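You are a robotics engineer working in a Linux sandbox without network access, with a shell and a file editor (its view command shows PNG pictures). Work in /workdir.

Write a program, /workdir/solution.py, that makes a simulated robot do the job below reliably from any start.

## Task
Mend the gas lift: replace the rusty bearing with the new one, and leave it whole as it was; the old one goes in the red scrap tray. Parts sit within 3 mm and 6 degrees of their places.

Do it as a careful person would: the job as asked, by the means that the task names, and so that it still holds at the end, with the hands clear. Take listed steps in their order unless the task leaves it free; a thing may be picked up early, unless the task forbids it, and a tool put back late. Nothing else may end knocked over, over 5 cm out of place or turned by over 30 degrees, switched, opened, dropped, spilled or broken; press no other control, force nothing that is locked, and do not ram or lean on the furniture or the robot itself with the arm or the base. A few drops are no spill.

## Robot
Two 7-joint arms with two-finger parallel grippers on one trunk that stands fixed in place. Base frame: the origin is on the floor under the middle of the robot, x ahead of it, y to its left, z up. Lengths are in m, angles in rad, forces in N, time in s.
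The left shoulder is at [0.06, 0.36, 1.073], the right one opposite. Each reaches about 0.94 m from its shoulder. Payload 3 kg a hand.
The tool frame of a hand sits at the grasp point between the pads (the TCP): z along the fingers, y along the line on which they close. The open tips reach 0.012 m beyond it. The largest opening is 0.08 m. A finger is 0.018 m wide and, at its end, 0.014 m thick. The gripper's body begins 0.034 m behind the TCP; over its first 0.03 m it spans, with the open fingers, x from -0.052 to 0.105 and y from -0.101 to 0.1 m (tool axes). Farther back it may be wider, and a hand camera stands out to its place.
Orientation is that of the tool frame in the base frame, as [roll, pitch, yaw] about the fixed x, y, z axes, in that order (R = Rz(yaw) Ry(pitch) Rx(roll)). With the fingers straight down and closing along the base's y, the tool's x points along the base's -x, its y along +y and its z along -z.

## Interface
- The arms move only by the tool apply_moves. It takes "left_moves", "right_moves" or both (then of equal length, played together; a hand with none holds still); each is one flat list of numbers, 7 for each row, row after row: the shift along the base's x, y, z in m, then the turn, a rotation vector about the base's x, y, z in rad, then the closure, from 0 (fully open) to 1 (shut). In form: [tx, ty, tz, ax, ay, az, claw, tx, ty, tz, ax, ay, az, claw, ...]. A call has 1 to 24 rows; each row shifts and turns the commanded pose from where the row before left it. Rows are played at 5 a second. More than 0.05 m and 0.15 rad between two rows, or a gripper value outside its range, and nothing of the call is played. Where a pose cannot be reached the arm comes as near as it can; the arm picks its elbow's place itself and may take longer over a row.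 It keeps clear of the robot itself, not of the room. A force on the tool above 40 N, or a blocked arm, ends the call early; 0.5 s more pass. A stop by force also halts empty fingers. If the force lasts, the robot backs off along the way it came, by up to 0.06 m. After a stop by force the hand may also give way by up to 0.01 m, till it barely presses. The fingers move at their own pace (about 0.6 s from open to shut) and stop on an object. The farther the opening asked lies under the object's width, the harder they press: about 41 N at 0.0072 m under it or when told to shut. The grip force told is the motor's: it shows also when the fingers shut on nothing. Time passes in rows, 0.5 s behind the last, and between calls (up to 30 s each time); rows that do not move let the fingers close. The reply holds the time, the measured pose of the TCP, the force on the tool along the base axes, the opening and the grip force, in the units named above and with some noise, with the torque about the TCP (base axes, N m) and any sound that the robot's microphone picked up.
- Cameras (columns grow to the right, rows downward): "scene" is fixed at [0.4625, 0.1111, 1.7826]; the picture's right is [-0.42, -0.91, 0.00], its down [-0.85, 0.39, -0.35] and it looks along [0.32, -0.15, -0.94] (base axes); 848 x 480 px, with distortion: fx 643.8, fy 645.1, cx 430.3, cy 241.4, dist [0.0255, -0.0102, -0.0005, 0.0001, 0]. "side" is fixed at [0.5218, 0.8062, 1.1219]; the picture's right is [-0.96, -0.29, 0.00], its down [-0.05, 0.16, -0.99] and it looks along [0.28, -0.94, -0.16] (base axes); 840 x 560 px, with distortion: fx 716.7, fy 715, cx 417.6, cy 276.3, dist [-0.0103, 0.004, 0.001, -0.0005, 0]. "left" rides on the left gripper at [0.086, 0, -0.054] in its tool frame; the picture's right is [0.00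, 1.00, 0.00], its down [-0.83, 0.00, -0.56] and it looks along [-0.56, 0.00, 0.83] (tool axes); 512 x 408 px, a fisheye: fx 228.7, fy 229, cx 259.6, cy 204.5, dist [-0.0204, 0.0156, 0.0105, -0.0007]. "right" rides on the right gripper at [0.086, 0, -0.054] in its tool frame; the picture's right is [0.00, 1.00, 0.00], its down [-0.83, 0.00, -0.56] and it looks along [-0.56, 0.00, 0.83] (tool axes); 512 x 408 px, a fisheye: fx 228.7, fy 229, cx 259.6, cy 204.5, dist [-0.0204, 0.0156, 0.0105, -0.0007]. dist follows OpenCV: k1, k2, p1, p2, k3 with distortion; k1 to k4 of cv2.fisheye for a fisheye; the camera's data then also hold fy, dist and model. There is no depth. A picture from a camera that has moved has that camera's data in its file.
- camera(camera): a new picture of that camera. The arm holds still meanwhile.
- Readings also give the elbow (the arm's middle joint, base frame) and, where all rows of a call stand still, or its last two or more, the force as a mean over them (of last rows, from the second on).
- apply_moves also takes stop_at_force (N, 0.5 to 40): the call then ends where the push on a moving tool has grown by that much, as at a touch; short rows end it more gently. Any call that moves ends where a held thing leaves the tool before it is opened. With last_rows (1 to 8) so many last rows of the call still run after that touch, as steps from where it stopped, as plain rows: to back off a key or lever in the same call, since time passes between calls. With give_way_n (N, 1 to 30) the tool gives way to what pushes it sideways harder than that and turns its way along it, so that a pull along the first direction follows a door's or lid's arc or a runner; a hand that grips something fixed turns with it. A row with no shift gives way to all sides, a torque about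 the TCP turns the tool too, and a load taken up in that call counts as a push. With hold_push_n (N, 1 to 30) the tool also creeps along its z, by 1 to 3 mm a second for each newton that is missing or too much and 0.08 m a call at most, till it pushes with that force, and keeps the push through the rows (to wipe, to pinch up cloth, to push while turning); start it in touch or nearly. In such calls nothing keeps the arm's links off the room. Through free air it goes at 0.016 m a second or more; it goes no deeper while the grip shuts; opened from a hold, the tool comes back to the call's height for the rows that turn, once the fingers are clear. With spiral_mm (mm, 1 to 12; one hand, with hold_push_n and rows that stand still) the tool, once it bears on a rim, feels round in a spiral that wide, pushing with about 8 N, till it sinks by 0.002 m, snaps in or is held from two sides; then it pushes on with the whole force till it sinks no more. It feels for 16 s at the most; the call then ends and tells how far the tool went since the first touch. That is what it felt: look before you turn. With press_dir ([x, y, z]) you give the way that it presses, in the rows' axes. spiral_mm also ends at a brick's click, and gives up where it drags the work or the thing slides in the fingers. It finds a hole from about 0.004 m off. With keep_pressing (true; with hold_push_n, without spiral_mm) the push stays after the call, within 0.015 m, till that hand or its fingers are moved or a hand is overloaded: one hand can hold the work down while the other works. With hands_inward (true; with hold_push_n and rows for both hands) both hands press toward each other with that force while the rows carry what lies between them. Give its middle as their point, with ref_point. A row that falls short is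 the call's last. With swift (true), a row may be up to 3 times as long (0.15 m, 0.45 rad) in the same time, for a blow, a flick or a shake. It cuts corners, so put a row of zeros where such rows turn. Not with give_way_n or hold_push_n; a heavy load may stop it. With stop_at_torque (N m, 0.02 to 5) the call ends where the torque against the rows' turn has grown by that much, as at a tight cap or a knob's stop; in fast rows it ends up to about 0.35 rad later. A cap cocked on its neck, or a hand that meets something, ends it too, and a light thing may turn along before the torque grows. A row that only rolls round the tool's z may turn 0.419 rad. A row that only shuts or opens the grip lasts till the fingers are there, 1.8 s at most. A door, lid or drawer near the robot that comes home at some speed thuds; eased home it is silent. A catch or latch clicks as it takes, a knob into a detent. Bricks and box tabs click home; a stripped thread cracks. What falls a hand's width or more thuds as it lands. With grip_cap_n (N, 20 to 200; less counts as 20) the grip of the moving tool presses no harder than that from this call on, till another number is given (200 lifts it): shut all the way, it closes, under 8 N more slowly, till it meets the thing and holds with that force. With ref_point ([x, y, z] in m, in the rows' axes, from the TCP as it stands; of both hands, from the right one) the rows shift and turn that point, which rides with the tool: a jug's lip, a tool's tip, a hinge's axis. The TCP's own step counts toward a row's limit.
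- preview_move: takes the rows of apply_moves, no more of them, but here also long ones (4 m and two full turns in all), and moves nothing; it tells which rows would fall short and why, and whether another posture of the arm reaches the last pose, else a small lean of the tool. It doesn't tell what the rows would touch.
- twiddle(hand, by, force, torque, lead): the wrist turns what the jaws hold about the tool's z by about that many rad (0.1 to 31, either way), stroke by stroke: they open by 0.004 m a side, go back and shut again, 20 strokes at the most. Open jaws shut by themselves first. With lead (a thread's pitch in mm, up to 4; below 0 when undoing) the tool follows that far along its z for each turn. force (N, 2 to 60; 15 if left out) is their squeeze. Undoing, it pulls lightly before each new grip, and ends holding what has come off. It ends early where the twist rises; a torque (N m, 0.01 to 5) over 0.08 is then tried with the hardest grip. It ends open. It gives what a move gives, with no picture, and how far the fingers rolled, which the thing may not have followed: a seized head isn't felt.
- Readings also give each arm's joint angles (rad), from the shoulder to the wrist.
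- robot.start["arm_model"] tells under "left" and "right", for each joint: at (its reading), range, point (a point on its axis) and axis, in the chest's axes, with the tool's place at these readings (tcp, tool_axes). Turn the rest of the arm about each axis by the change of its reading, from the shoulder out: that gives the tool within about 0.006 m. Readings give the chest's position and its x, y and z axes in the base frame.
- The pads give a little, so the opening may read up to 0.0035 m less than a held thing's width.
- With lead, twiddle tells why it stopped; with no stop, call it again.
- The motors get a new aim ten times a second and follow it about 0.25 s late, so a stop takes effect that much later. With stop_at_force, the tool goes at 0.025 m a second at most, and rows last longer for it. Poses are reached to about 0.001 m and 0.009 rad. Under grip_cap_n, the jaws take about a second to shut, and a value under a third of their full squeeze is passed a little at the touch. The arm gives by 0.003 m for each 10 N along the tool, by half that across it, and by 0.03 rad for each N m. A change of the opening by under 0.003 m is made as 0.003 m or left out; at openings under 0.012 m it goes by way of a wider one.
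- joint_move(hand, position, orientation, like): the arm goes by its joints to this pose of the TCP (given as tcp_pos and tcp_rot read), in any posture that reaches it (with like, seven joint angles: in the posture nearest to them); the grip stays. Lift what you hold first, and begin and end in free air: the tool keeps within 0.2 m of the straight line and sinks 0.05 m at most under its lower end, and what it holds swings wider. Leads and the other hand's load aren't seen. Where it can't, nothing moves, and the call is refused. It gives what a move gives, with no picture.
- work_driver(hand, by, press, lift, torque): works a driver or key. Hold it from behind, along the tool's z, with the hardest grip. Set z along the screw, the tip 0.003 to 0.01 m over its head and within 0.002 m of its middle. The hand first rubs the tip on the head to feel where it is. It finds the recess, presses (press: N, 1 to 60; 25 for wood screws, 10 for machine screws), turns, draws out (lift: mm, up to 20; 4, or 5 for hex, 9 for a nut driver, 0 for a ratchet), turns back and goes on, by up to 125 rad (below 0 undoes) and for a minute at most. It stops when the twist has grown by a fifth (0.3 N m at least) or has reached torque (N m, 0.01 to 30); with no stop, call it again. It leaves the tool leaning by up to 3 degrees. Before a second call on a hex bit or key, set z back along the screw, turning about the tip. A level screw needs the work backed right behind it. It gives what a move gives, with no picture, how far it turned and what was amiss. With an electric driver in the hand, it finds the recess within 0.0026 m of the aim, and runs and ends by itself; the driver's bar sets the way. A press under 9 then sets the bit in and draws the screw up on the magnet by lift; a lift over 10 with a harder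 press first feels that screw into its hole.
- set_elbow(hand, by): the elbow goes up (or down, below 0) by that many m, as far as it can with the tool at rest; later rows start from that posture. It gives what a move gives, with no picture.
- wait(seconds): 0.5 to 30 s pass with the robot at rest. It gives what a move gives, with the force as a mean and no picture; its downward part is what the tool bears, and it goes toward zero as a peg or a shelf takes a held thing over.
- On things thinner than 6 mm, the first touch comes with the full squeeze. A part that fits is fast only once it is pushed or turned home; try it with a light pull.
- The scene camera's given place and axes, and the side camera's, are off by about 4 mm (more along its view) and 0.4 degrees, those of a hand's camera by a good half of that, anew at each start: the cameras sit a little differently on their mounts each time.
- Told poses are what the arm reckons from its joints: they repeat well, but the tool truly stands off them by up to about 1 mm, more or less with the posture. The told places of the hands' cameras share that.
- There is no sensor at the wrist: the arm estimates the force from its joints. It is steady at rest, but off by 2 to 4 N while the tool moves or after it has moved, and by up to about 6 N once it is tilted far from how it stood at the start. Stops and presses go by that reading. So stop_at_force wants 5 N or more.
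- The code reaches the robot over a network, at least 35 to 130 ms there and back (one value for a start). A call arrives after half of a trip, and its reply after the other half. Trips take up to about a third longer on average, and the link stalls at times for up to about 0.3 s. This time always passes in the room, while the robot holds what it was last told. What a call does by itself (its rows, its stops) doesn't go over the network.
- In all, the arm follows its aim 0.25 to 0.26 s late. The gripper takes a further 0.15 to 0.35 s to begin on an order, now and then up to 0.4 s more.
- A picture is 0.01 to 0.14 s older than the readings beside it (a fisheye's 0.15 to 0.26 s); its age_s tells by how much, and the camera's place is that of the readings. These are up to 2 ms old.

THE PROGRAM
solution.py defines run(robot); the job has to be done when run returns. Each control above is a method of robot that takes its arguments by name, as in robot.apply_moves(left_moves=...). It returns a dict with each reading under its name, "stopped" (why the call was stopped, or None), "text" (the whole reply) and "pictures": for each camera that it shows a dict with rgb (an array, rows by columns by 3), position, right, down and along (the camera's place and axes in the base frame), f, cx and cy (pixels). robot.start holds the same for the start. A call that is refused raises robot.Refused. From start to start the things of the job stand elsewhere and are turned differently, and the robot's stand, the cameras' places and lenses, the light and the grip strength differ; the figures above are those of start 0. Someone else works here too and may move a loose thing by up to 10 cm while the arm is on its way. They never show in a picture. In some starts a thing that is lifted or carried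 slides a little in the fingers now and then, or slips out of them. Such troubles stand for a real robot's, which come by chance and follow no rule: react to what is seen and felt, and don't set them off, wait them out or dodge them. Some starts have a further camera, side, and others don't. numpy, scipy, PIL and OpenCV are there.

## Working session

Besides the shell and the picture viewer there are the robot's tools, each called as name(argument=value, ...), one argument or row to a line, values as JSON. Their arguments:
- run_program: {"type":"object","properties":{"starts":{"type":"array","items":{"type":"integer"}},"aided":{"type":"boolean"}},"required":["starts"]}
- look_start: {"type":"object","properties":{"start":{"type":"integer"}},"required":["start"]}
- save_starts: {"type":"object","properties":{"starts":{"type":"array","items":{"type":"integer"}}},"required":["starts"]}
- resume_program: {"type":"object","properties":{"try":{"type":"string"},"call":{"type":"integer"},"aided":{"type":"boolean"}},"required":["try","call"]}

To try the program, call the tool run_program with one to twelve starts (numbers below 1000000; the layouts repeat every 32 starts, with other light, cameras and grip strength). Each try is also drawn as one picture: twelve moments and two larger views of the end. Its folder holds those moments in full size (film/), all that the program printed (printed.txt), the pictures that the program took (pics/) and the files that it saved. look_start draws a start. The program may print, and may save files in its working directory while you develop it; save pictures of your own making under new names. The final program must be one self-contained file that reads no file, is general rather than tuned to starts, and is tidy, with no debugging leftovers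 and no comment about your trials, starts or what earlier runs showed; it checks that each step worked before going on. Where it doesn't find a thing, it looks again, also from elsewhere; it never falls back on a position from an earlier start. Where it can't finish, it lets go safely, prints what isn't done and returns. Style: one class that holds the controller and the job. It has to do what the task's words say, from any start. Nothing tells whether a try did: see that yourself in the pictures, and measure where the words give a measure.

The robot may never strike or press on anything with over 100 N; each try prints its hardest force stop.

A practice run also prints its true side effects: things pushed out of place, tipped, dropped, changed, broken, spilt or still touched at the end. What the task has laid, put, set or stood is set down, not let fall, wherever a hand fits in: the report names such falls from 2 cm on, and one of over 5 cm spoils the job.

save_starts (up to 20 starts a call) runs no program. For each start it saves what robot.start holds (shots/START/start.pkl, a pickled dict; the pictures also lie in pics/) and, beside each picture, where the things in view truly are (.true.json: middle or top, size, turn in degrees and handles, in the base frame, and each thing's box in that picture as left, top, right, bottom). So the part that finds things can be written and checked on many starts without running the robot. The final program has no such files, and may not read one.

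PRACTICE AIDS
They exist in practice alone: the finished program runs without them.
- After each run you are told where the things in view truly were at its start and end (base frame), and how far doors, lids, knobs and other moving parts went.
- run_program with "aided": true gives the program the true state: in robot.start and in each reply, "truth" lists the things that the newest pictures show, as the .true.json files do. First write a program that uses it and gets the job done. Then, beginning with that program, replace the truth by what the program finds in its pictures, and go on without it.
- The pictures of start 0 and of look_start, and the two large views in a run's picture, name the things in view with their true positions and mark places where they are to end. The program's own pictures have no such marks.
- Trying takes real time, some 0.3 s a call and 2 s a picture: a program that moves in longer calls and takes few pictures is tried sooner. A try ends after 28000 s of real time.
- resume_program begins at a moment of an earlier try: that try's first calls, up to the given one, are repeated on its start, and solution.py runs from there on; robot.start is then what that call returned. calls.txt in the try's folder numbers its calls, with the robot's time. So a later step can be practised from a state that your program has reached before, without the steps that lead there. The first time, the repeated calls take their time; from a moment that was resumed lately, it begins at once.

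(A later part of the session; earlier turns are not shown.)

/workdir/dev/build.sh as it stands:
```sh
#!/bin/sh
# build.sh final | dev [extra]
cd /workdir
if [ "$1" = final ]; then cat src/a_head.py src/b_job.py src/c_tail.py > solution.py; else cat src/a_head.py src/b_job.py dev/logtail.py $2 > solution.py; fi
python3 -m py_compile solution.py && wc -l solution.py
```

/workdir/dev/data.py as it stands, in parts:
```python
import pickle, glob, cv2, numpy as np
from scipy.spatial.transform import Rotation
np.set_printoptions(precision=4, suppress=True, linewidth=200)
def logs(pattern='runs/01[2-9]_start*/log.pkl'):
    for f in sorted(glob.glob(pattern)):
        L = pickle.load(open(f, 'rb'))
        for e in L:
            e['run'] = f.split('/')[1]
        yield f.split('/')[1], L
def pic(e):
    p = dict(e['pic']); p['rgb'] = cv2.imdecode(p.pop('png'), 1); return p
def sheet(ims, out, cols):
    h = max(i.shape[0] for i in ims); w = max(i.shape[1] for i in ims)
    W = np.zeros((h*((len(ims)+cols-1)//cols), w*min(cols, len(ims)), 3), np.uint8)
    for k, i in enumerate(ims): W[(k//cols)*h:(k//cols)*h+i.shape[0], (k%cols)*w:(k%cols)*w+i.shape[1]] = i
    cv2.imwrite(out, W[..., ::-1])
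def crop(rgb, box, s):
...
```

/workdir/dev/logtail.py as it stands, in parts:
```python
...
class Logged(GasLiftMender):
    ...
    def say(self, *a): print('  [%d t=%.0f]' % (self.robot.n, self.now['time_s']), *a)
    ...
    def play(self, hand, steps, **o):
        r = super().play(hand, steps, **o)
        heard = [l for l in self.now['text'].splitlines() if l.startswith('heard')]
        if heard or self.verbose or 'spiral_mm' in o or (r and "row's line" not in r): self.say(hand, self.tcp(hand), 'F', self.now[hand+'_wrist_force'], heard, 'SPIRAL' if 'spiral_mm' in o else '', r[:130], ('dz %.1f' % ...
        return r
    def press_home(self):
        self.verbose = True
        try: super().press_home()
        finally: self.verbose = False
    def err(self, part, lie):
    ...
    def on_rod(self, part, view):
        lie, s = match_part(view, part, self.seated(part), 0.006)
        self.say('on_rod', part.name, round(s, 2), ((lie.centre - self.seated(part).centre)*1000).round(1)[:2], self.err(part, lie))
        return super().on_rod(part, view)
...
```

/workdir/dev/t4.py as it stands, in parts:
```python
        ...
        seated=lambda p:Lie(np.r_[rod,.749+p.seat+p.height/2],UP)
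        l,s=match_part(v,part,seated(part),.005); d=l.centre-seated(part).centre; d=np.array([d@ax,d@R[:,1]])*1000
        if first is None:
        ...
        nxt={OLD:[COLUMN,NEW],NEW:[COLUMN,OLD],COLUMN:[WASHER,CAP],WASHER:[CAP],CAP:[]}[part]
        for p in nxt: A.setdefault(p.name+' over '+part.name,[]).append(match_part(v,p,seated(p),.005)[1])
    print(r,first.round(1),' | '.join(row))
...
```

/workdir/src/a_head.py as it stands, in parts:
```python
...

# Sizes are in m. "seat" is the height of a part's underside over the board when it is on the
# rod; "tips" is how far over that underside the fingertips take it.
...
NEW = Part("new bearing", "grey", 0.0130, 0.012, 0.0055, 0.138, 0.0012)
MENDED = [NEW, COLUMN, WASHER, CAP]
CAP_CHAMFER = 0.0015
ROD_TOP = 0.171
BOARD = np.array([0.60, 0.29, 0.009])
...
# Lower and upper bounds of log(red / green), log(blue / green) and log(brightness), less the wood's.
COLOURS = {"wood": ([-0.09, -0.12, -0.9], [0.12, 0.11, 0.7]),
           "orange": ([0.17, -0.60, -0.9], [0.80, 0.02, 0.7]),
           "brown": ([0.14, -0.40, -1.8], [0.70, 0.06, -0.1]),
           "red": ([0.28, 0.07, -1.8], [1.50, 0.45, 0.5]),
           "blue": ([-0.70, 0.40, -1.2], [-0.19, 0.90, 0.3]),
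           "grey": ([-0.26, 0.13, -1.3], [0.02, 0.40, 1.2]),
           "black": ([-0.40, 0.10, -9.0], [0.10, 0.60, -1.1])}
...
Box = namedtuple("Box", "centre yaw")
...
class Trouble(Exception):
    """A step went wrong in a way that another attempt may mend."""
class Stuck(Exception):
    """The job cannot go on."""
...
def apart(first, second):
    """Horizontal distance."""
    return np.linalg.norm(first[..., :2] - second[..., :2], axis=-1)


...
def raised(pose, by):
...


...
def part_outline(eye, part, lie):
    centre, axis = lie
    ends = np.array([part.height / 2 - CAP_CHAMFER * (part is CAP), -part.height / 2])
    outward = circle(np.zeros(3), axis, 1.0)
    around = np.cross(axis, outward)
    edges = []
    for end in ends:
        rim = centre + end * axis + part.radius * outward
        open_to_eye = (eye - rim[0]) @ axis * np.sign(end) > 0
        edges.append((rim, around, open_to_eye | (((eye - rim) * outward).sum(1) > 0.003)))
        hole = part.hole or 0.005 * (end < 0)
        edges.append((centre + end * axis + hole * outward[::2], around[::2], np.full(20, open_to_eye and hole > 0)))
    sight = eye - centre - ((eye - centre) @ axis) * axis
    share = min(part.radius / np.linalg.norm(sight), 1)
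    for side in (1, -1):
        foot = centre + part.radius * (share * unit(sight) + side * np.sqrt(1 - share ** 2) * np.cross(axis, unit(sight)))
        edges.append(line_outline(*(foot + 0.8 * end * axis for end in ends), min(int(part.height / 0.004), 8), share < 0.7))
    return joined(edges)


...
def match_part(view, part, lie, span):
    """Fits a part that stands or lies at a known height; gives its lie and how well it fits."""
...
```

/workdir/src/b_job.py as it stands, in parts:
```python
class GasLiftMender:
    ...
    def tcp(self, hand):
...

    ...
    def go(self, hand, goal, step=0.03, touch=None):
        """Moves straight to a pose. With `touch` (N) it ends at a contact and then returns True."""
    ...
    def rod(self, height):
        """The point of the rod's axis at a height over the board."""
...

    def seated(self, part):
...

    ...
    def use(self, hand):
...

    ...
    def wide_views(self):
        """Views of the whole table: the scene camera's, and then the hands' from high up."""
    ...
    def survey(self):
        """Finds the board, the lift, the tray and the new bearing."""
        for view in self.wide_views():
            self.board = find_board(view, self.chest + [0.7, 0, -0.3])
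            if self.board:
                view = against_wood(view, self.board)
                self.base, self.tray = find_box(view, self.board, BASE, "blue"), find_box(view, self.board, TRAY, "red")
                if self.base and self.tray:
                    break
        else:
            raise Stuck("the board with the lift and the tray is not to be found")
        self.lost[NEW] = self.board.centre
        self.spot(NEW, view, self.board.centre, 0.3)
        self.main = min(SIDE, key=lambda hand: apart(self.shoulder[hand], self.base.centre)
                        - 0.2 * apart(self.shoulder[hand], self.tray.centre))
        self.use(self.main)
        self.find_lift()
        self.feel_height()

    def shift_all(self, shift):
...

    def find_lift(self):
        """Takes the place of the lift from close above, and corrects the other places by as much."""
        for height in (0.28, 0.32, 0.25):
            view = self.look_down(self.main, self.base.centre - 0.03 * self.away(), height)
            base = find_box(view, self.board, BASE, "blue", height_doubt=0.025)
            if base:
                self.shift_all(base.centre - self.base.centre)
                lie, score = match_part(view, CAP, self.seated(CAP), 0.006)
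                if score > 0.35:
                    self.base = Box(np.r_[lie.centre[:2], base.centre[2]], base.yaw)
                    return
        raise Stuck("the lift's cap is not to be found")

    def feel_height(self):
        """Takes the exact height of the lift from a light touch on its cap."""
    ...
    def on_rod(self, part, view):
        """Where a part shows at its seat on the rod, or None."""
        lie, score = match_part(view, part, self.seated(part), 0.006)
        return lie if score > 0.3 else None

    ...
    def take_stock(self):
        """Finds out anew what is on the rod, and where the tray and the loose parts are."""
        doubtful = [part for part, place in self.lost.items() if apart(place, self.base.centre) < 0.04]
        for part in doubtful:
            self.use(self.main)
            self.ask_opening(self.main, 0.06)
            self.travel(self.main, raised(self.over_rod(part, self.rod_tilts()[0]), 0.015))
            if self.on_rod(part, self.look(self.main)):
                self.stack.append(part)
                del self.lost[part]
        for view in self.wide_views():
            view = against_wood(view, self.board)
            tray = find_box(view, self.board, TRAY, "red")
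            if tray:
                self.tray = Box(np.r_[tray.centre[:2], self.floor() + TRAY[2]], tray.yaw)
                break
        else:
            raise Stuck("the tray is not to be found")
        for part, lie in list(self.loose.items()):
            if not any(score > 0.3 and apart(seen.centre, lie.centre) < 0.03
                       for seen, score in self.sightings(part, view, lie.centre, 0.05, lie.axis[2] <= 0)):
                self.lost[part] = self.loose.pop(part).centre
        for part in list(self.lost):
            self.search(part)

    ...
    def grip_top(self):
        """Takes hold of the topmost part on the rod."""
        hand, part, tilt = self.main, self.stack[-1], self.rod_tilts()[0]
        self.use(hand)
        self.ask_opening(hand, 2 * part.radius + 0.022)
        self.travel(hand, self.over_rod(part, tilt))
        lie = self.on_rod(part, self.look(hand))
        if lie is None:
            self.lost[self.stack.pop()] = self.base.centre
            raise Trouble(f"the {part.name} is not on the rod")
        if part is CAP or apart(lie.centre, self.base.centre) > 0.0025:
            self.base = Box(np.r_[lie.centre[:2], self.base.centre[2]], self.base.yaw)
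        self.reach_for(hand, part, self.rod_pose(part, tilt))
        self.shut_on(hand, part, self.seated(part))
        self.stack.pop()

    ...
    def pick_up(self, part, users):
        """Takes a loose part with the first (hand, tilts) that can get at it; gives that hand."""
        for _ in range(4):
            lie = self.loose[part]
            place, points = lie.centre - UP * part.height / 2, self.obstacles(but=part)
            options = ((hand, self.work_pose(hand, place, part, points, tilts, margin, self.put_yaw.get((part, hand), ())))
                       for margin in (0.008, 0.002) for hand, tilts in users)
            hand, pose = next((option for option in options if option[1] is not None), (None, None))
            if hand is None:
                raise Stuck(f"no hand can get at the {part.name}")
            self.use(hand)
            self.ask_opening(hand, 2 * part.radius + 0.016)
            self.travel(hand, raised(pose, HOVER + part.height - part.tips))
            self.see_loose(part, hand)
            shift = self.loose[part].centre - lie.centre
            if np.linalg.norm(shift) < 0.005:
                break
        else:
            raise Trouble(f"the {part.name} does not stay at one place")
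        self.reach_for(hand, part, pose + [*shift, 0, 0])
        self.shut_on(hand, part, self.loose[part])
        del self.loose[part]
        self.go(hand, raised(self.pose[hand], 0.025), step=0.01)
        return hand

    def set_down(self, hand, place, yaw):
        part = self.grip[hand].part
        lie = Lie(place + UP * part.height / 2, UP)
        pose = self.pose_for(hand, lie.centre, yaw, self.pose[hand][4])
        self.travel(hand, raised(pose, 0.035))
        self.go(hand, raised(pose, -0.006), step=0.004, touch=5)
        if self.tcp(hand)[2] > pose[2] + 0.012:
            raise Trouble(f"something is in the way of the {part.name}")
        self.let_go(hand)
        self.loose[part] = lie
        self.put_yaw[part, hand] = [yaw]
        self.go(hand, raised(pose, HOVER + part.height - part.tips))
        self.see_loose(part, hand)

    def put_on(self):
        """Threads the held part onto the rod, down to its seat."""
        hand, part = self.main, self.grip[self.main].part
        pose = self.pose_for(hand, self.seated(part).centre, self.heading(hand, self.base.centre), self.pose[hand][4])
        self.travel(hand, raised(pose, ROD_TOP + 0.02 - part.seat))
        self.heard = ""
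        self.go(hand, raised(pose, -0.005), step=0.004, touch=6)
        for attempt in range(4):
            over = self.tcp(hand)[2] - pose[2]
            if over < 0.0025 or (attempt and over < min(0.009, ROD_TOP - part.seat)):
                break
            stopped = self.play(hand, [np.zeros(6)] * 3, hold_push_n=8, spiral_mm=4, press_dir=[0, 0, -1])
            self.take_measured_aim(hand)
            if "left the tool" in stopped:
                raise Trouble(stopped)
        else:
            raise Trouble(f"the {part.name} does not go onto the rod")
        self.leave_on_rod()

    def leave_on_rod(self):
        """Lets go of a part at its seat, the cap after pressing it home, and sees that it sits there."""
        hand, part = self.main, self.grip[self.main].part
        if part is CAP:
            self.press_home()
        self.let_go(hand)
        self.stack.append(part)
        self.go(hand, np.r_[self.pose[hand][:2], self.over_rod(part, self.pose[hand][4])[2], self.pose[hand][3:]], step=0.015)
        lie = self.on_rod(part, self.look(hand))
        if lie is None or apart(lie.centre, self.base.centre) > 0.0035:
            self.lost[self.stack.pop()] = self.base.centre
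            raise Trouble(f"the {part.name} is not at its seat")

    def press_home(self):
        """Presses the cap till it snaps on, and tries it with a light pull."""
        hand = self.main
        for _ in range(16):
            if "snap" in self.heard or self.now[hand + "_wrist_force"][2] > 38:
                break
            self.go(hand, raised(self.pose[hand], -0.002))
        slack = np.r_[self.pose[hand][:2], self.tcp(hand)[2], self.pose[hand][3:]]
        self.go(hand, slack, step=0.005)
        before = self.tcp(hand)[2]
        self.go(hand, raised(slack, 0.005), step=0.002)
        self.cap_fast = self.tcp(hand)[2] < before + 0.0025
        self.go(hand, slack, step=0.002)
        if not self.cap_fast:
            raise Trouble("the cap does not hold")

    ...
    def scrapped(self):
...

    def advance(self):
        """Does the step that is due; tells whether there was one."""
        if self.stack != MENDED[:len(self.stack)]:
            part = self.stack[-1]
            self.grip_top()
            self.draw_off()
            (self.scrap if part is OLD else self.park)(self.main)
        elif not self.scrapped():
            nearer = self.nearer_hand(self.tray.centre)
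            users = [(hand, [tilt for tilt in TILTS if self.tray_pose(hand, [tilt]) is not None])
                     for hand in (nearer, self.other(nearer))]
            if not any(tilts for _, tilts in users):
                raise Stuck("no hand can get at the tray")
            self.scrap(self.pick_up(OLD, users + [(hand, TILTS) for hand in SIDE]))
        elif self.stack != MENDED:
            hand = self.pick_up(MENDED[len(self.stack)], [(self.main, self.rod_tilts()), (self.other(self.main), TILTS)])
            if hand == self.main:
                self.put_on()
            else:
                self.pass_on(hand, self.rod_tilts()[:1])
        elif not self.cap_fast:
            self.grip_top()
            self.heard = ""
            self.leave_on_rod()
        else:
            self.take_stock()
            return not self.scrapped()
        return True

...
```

View /workdir/v/a.png

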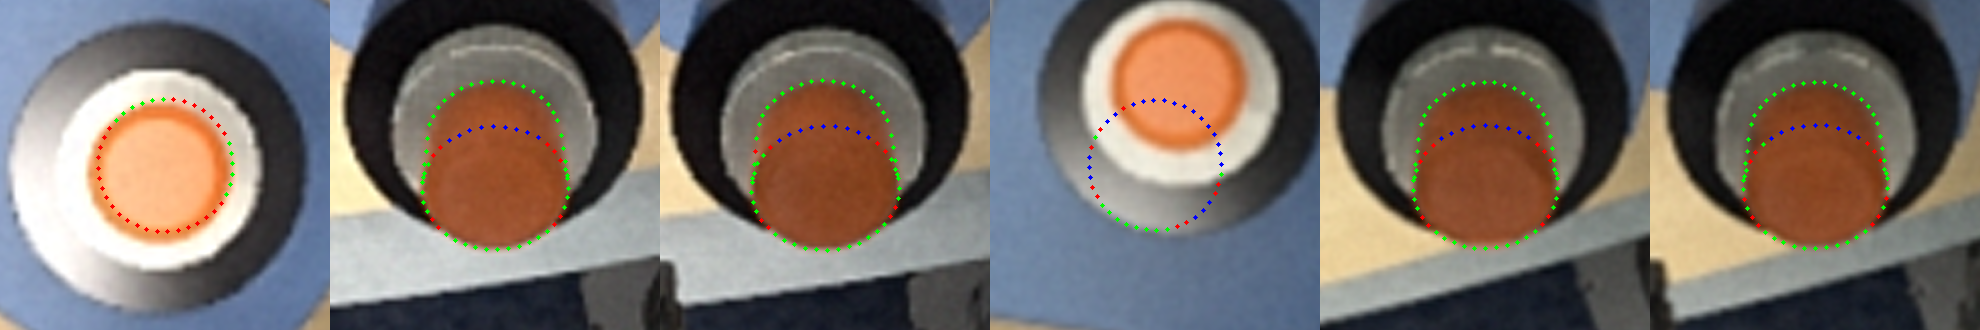

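```bash
cd /workdir; python3 - <<'E'
s=open('src/a_head.py').read()
a=s.index("# Sizes are in m."); b=s.index("MENDED =")
s=s[:a]+'''# Sizes are in m. "holes" are the radii of the openings in the top and in the underside. "seat" is
# the height of the underside over the board when the part is on the rod; "tips" is how far over
# the underside the fingertips take it.
Part = namedtuple("Part", "name colour radius height chamfer holes seat tips")
CAP = Part("cap", "orange", 0.0103, 0.016, 0.0015, (0, 0.005), 0.164, 0.0008)
WASHER = Part("washer", "grey", 0.0155, 0.008, 0, (0.0055, 0.0055), 0.155, 0.0008)
COLUMN = Part("column", "black", 0.0247, 0.105, 0, (0.0055, 0.015), 0.050, 0.080)
OLD = Part("rusty bearing", "brown", 0.0130, 0.012, 0, (0.0055, 0.0055), 0.138, 0.0015)
NEW = Part("new bearing", "grey", 0.0130, 0.012, 0, (0.0055, 0.0055), 0.138, 0.0012)
'''+s[b:]
s=s.replace("CAP_CHAMFER = 0.0015\n","").replace("CAP_CHAMFER * (part is CAP)","part.chamfer")
s=s.replace("    for end in ends:\n        rim","    for end, hole in zip(ends, part.holes):\n        rim").replace("        hole = part.hole or 0.005 * (end < 0)\n","")
s=s.replace('"orange": ([0.17, -0.60, -0.9]','"orange": ([0.14, -0.60, -1.5]').replace('"brown": ([0.14, -0.40, -1.8]','"brown": ([0.14, -0.40, -2.2]').replace('"grey": ([-0.26, 0.13, -1.3]','"grey": ([-0.26, 0.13, -1.5]')
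s=s.replace('''COLOURS = {"wood": ([-0.09, -0.12, -0.9], [0.12, 0.11, 0.7]),
           "orange"''','''COLOURS = {"orange"''')
open('src/a_head.py','w').write(s)
s=open('src/b_job.py').read()
s=s.replace('''                lie, score = match_part(view, CAP, self.seated(CAP), 0.006)
                if score > 0.35:
                    self.base = Box(np.r_[lie.centre[:2], base.centre[2]], base.yaw)
                    return
        raise Stuck("the lift's cap is not to be found")''','''                self.base = base
                return
        raise Stuck("the lift does not show from close above")''')
s=s.replace("lie, score = match_part(view, part, self.seated(part), 0.006)\n        return","lie, score = match_part(view, part._replace(holes=(0, 0)), self.seated(part), 0.006)\n        return")
a=s.index("        before = self.tcp(hand)[2]\n"); b=s.index("        if not self.cap_fast:\n")
s=s[:a]+'''        height, push = self.tcp(hand)[2], self.now[hand + "_wrist_force"][2]
        for _ in range(4):
            self.go(hand, raised(self.pose[hand], 0.0015))
            self.cap_fast = self.tcp(hand)[2] < height + 0.0012
            if not self.cap_fast or self.now[hand + "_wrist_force"][2] < min(push, 0) - 3.5:
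                break
        self.go(hand, slack, step=0.002)
'''+s[b:]
s=s.replace('''            lie = self.loose[part]
            place, points''','''            lie = self.loose[part]
            if lie.axis[2] <= 0:
                raise Stuck("lying")
            place, points''')
open('src/b_job.py','w').write(s)
s=open('dev/logtail.py').read()
s=s.replace("lie, s = match_part(view, part, self","lie, s = match_part(view, part._replace(holes=(0, 0)), self")
s=s.replace('''        self.verbose = True
        try: super().press_home()
        finally: self.verbose = False''','''        self.trace = []
        try: super().press_home()
        finally: self.say('press', ' '.join(self.trace)); self.trace = None''')
s=s.replace("        heard = [l for","        if getattr(self, 'trace', None) is not None: self.trace.append('%.1f/%.0f' % (self.tcp(hand)[2]*1000 - 900, self.now[hand+'_wrist_force'][2]))\n        heard = [l for")
s=s.replace("r[:130]","r[30:90]")
open('dev/logtail.py','w').write(s)
E
sed -i 's/l,s=match_part(v,part,seated(part),.005)/l,s=match_part(v,part._replace(holes=(0,0)),seated(part),.005)/; s/append(match_part(v,p,seated(p),.005)\[1\])/append(match_part(v,p._replace(holes=(0,0)),seated(p),.005)[1])/' dev/t4.py; python3 dev/t4.py | tail -12; python3 dev/t2.py | tail -8;  dev/build.sh dev
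```

```text
012_start1 [ 0.8 -1.3] cap 0.7,-1.3 | was 1.1,-0.6 | col 0.7,-0.8 | rus 1.2,-1.7 | new 0.8,-2.1 | col 2.2,-1.8 | was 1.2,-1.0 | cap 1.8,-1.9
012_start2 [ 2.2 -1.7] cap 2.3,-1.6 | was 2.2,0.7 | col 2.1,-1.0 | rus 2.0,-0.8 | new 0.1,-2.2 | col 0.7,-0.9 | was 1.4,-1.1 | cap 1.2,-0.5
013_start10 [ 0.9 -0.6] cap 1.0,-0.5 | was 1.0,0.3 | col 0.8,-0.1 | rus 0.5,-0.6 | new 0.8,-0.5 | col 1.2,0.6 | was 0.6,-0.4
013_start3 [2.4 0.5] cap 2.6,0.6 | was 2.6,-0.0 | col 2.7,0.4 | rus 2.7,-0.4 | new 1.9,-0.4 | col 3.3,-0.7 | was 1.9,-0.4 | cap 3.0,-0.0
013_start4 [2.1 0.4] cap 2.2,0.5 | was 1.7,-1.5 | col 0.8,-0.2 | rus 1.8,-0.8
013_start5 [ 1.7 -0.4] cap 1.7,-0.2 | was 2.1,-0.6 | col 1.8,-2.9 | rus 3.2,-1.5 | new 0.1,-1.0 | col 2.6,-1.1 | was 2.4,-1.5
013_start6 [1.8 0.2] cap 1.8,0.3 | was 1.7,0.7 | col 2.1,0.2 | rus 1.5,1.4 | new 1.6,1.9 | col 2.1,0.1 | was 1.6,1.0 | cap 2.1,0.7
013_start7 [1.9 0.6] cap 2.0,0.6 | was 1.1,-0.4 | col 0.4,-0.2 | rus 2.5,-1.5 | new 0.6,-0.3 | col 0.9,-0.7 | was 1.4,-0.9 | cap 1.8,-0.7
013_start8 [ 1.8 -0.9] cap 1.8,-0.7 | was 1.8,0.6 | col 1.8,-0.8 | rus 3.7,-0.7 | new 1.7,-1.4 | col 1.9,-1.0 | was 1.6,-1.0 | cap 1.9,-0.7
013_start9 [ 1.2 -0.4] cap 1.5,-0.2 | was 1.8,-1.7 | col 2.3,0.3 | rus 2.0,-1.2 | new -0.2,-0.5 | col 1.9,0.3 | was 1.8,0.6 | cap 2.2,-0.4
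('survey', 'new bearing') 10 good min/med 0.56 0.72 bad max 0.46 wrong pose med/max 0.0 0.0 margin 0.56 t 0.2
('overview', 'new bearing') 10 good min/med 0.0 0.65 bad max 0.44 wrong pose med/max 0.0 0.0 margin 0.0 t 0.1
('loose', 'cap') 19 good min/med 0.62 0.78 bad max 0.01 wrong pose med/max 0.59 0.64 margin 0.11 t 1.1
('loose', 'washer') 19 good min/med 0.7 0.76 bad max 0.4 wrong pose med/max 0.29 0.31 margin 0.4 t 1.5
('loose', 'column') 19 good min/med 0.42 0.65 bad max 0.6 wrong pose med/max 0.0 0.0 margin 0.42 t 0.3
('loose', 'rusty bearing') 25 good min/med 0.54 0.75 bad max 0.12 wrong pose med/max 0.36 0.42 margin 0.13 t 0.6
('loose', 'new bearing') 11 good min/med 0.56 0.63 bad max 0.44 wrong pose med/max 0.32 0.38 margin 0.2 t 1.4
('recover', 'rusty bearing') 2 good min/med 0.63 0.67 bad max 0.49 wrong pose med/max 0.44 0.47 margin 0.16 t 0.3
1139 solution.pyTraceback (most recent call last):
  File "/workdir/dev/t4.py", line 16, in <module>
    print(r,first.round(1),' | '.join(row))
            ^^^^^^^^^^^
AttributeError: 'NoneType' object has no attribute 'round'
```

```bash
cd /workdir; sed -i "s/01\[2-9\]_start/01[23]_start/" dev/data.py; python3 dev/t4.py | tail -12; python3 - <<'E'
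s=open('src/b_job.py').read()
s=s.replace('''        self.find_lift()
        self.feel_height()
''','''        base = self.find_lift()
        self.shift_all(base.centre - self.base.centre)
        self.feel_height()
''')
s=s.replace('''        """Takes the place of the lift from close above, and corrects the other places by as much."""''','''        """The lift's base as the main hand sees it from above."""''')
s=s.replace('''                self.shift_all(base.centre - self.base.centre)
                self.base = base
                return
''','''                return base
''')
s=s.replace("if part is CAP or apart(lie.centre, self.base.centre) > 0.0025:","if part is CAP:")
s=s.replace('''        for part in doubtful:
            self.use(self.main)
''','''        base = self.find_lift()
        if apart(base.centre, self.base.centre) > 0.003:
            self.base = Box(np.r_[base.centre[:2], self.base.centre[2]], base.yaw)
        for part in doubtful:
''')
s=s.replace('''        if lie is None:
            self.lost[self.stack.pop()] = self.base.centre
            raise Trouble(f"the {part.name} is not on the rod")''','''        if lie is None or apart(lie.centre, self.base.centre) > 0.005:
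            self.lost[self.stack.pop()] = self.base.centre
            raise Trouble(f"the {part.name} is not on the rod")''')
s=s.replace('''        self.go(hand, raised(pose, -0.006), step=0.004, touch=5)
        if self.tcp(hand)[2] > pose[2] + 0.012:
            raise Trouble(f"something is in the way of the {part.name}")''','''        touched = self.go(hand, raised(pose, -0.015), step=0.004, touch=5)
        if not touched or self.tcp(hand)[2] > pose[2] + 0.012:
            raise Trouble(f"the {part.name} did not come to rest where it should")''')
s=s.replace('''        self.go(hand, raised(pose, -0.005), step=0.004, touch=6)
        for attempt''','''        if not self.go(hand, raised(pose, -0.012), step=0.004, touch=6):
            raise Trouble(f"the {part.name} found no seat")
        for attempt''')
s=s.replace('''        else:
            self.take_stock()
            return not self.scrapped()''','''        else:
            self.see_table()
            return not self.scrapped()''')
s=s.replace('''                del self.lost[part]
        for view in self.wide_views():
            view = against_wood''','''                del self.lost[part]
        self.see_table()

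    def see_table(self):
        """Finds the tray again, and every part that is not on the rod."""
        for view in self.wide_views():
            view = against_wood''')
s=s.replace('"""Finds out anew what is on the rod, and where the tray and the loose parts are."""','"""Finds out anew where the lift is, what is on its rod, and where the rest is."""')
open('src/b_job.py','w').write(s)
E
dev/build.sh dev
```

```text
cap [0.17 0.03 0.62] [0.43 0.49 0.02] 0.58
washer [-0.02  0.02  0.83] [0.44 1.09 0.05] 0.71
column [ 0.04 -0.16  0.69] [0.81 0.87 0.07] 0.49
rusty bearing [ 0.43 -0.42  0.5 ] [0.76 0.96 0.04] 0.43
new bearing [-0.8  -0.28  0.52] [0.76 0.75 0.07] 0.35
cap over washer 0.0
washer over column 0.0
cap over column 0.0
column over rusty bearing 0.01
new bearing over rusty bearing 0.23
column over new bearing 0.06
rusty bearing over new bearing 0.0
1145 solution.py
```

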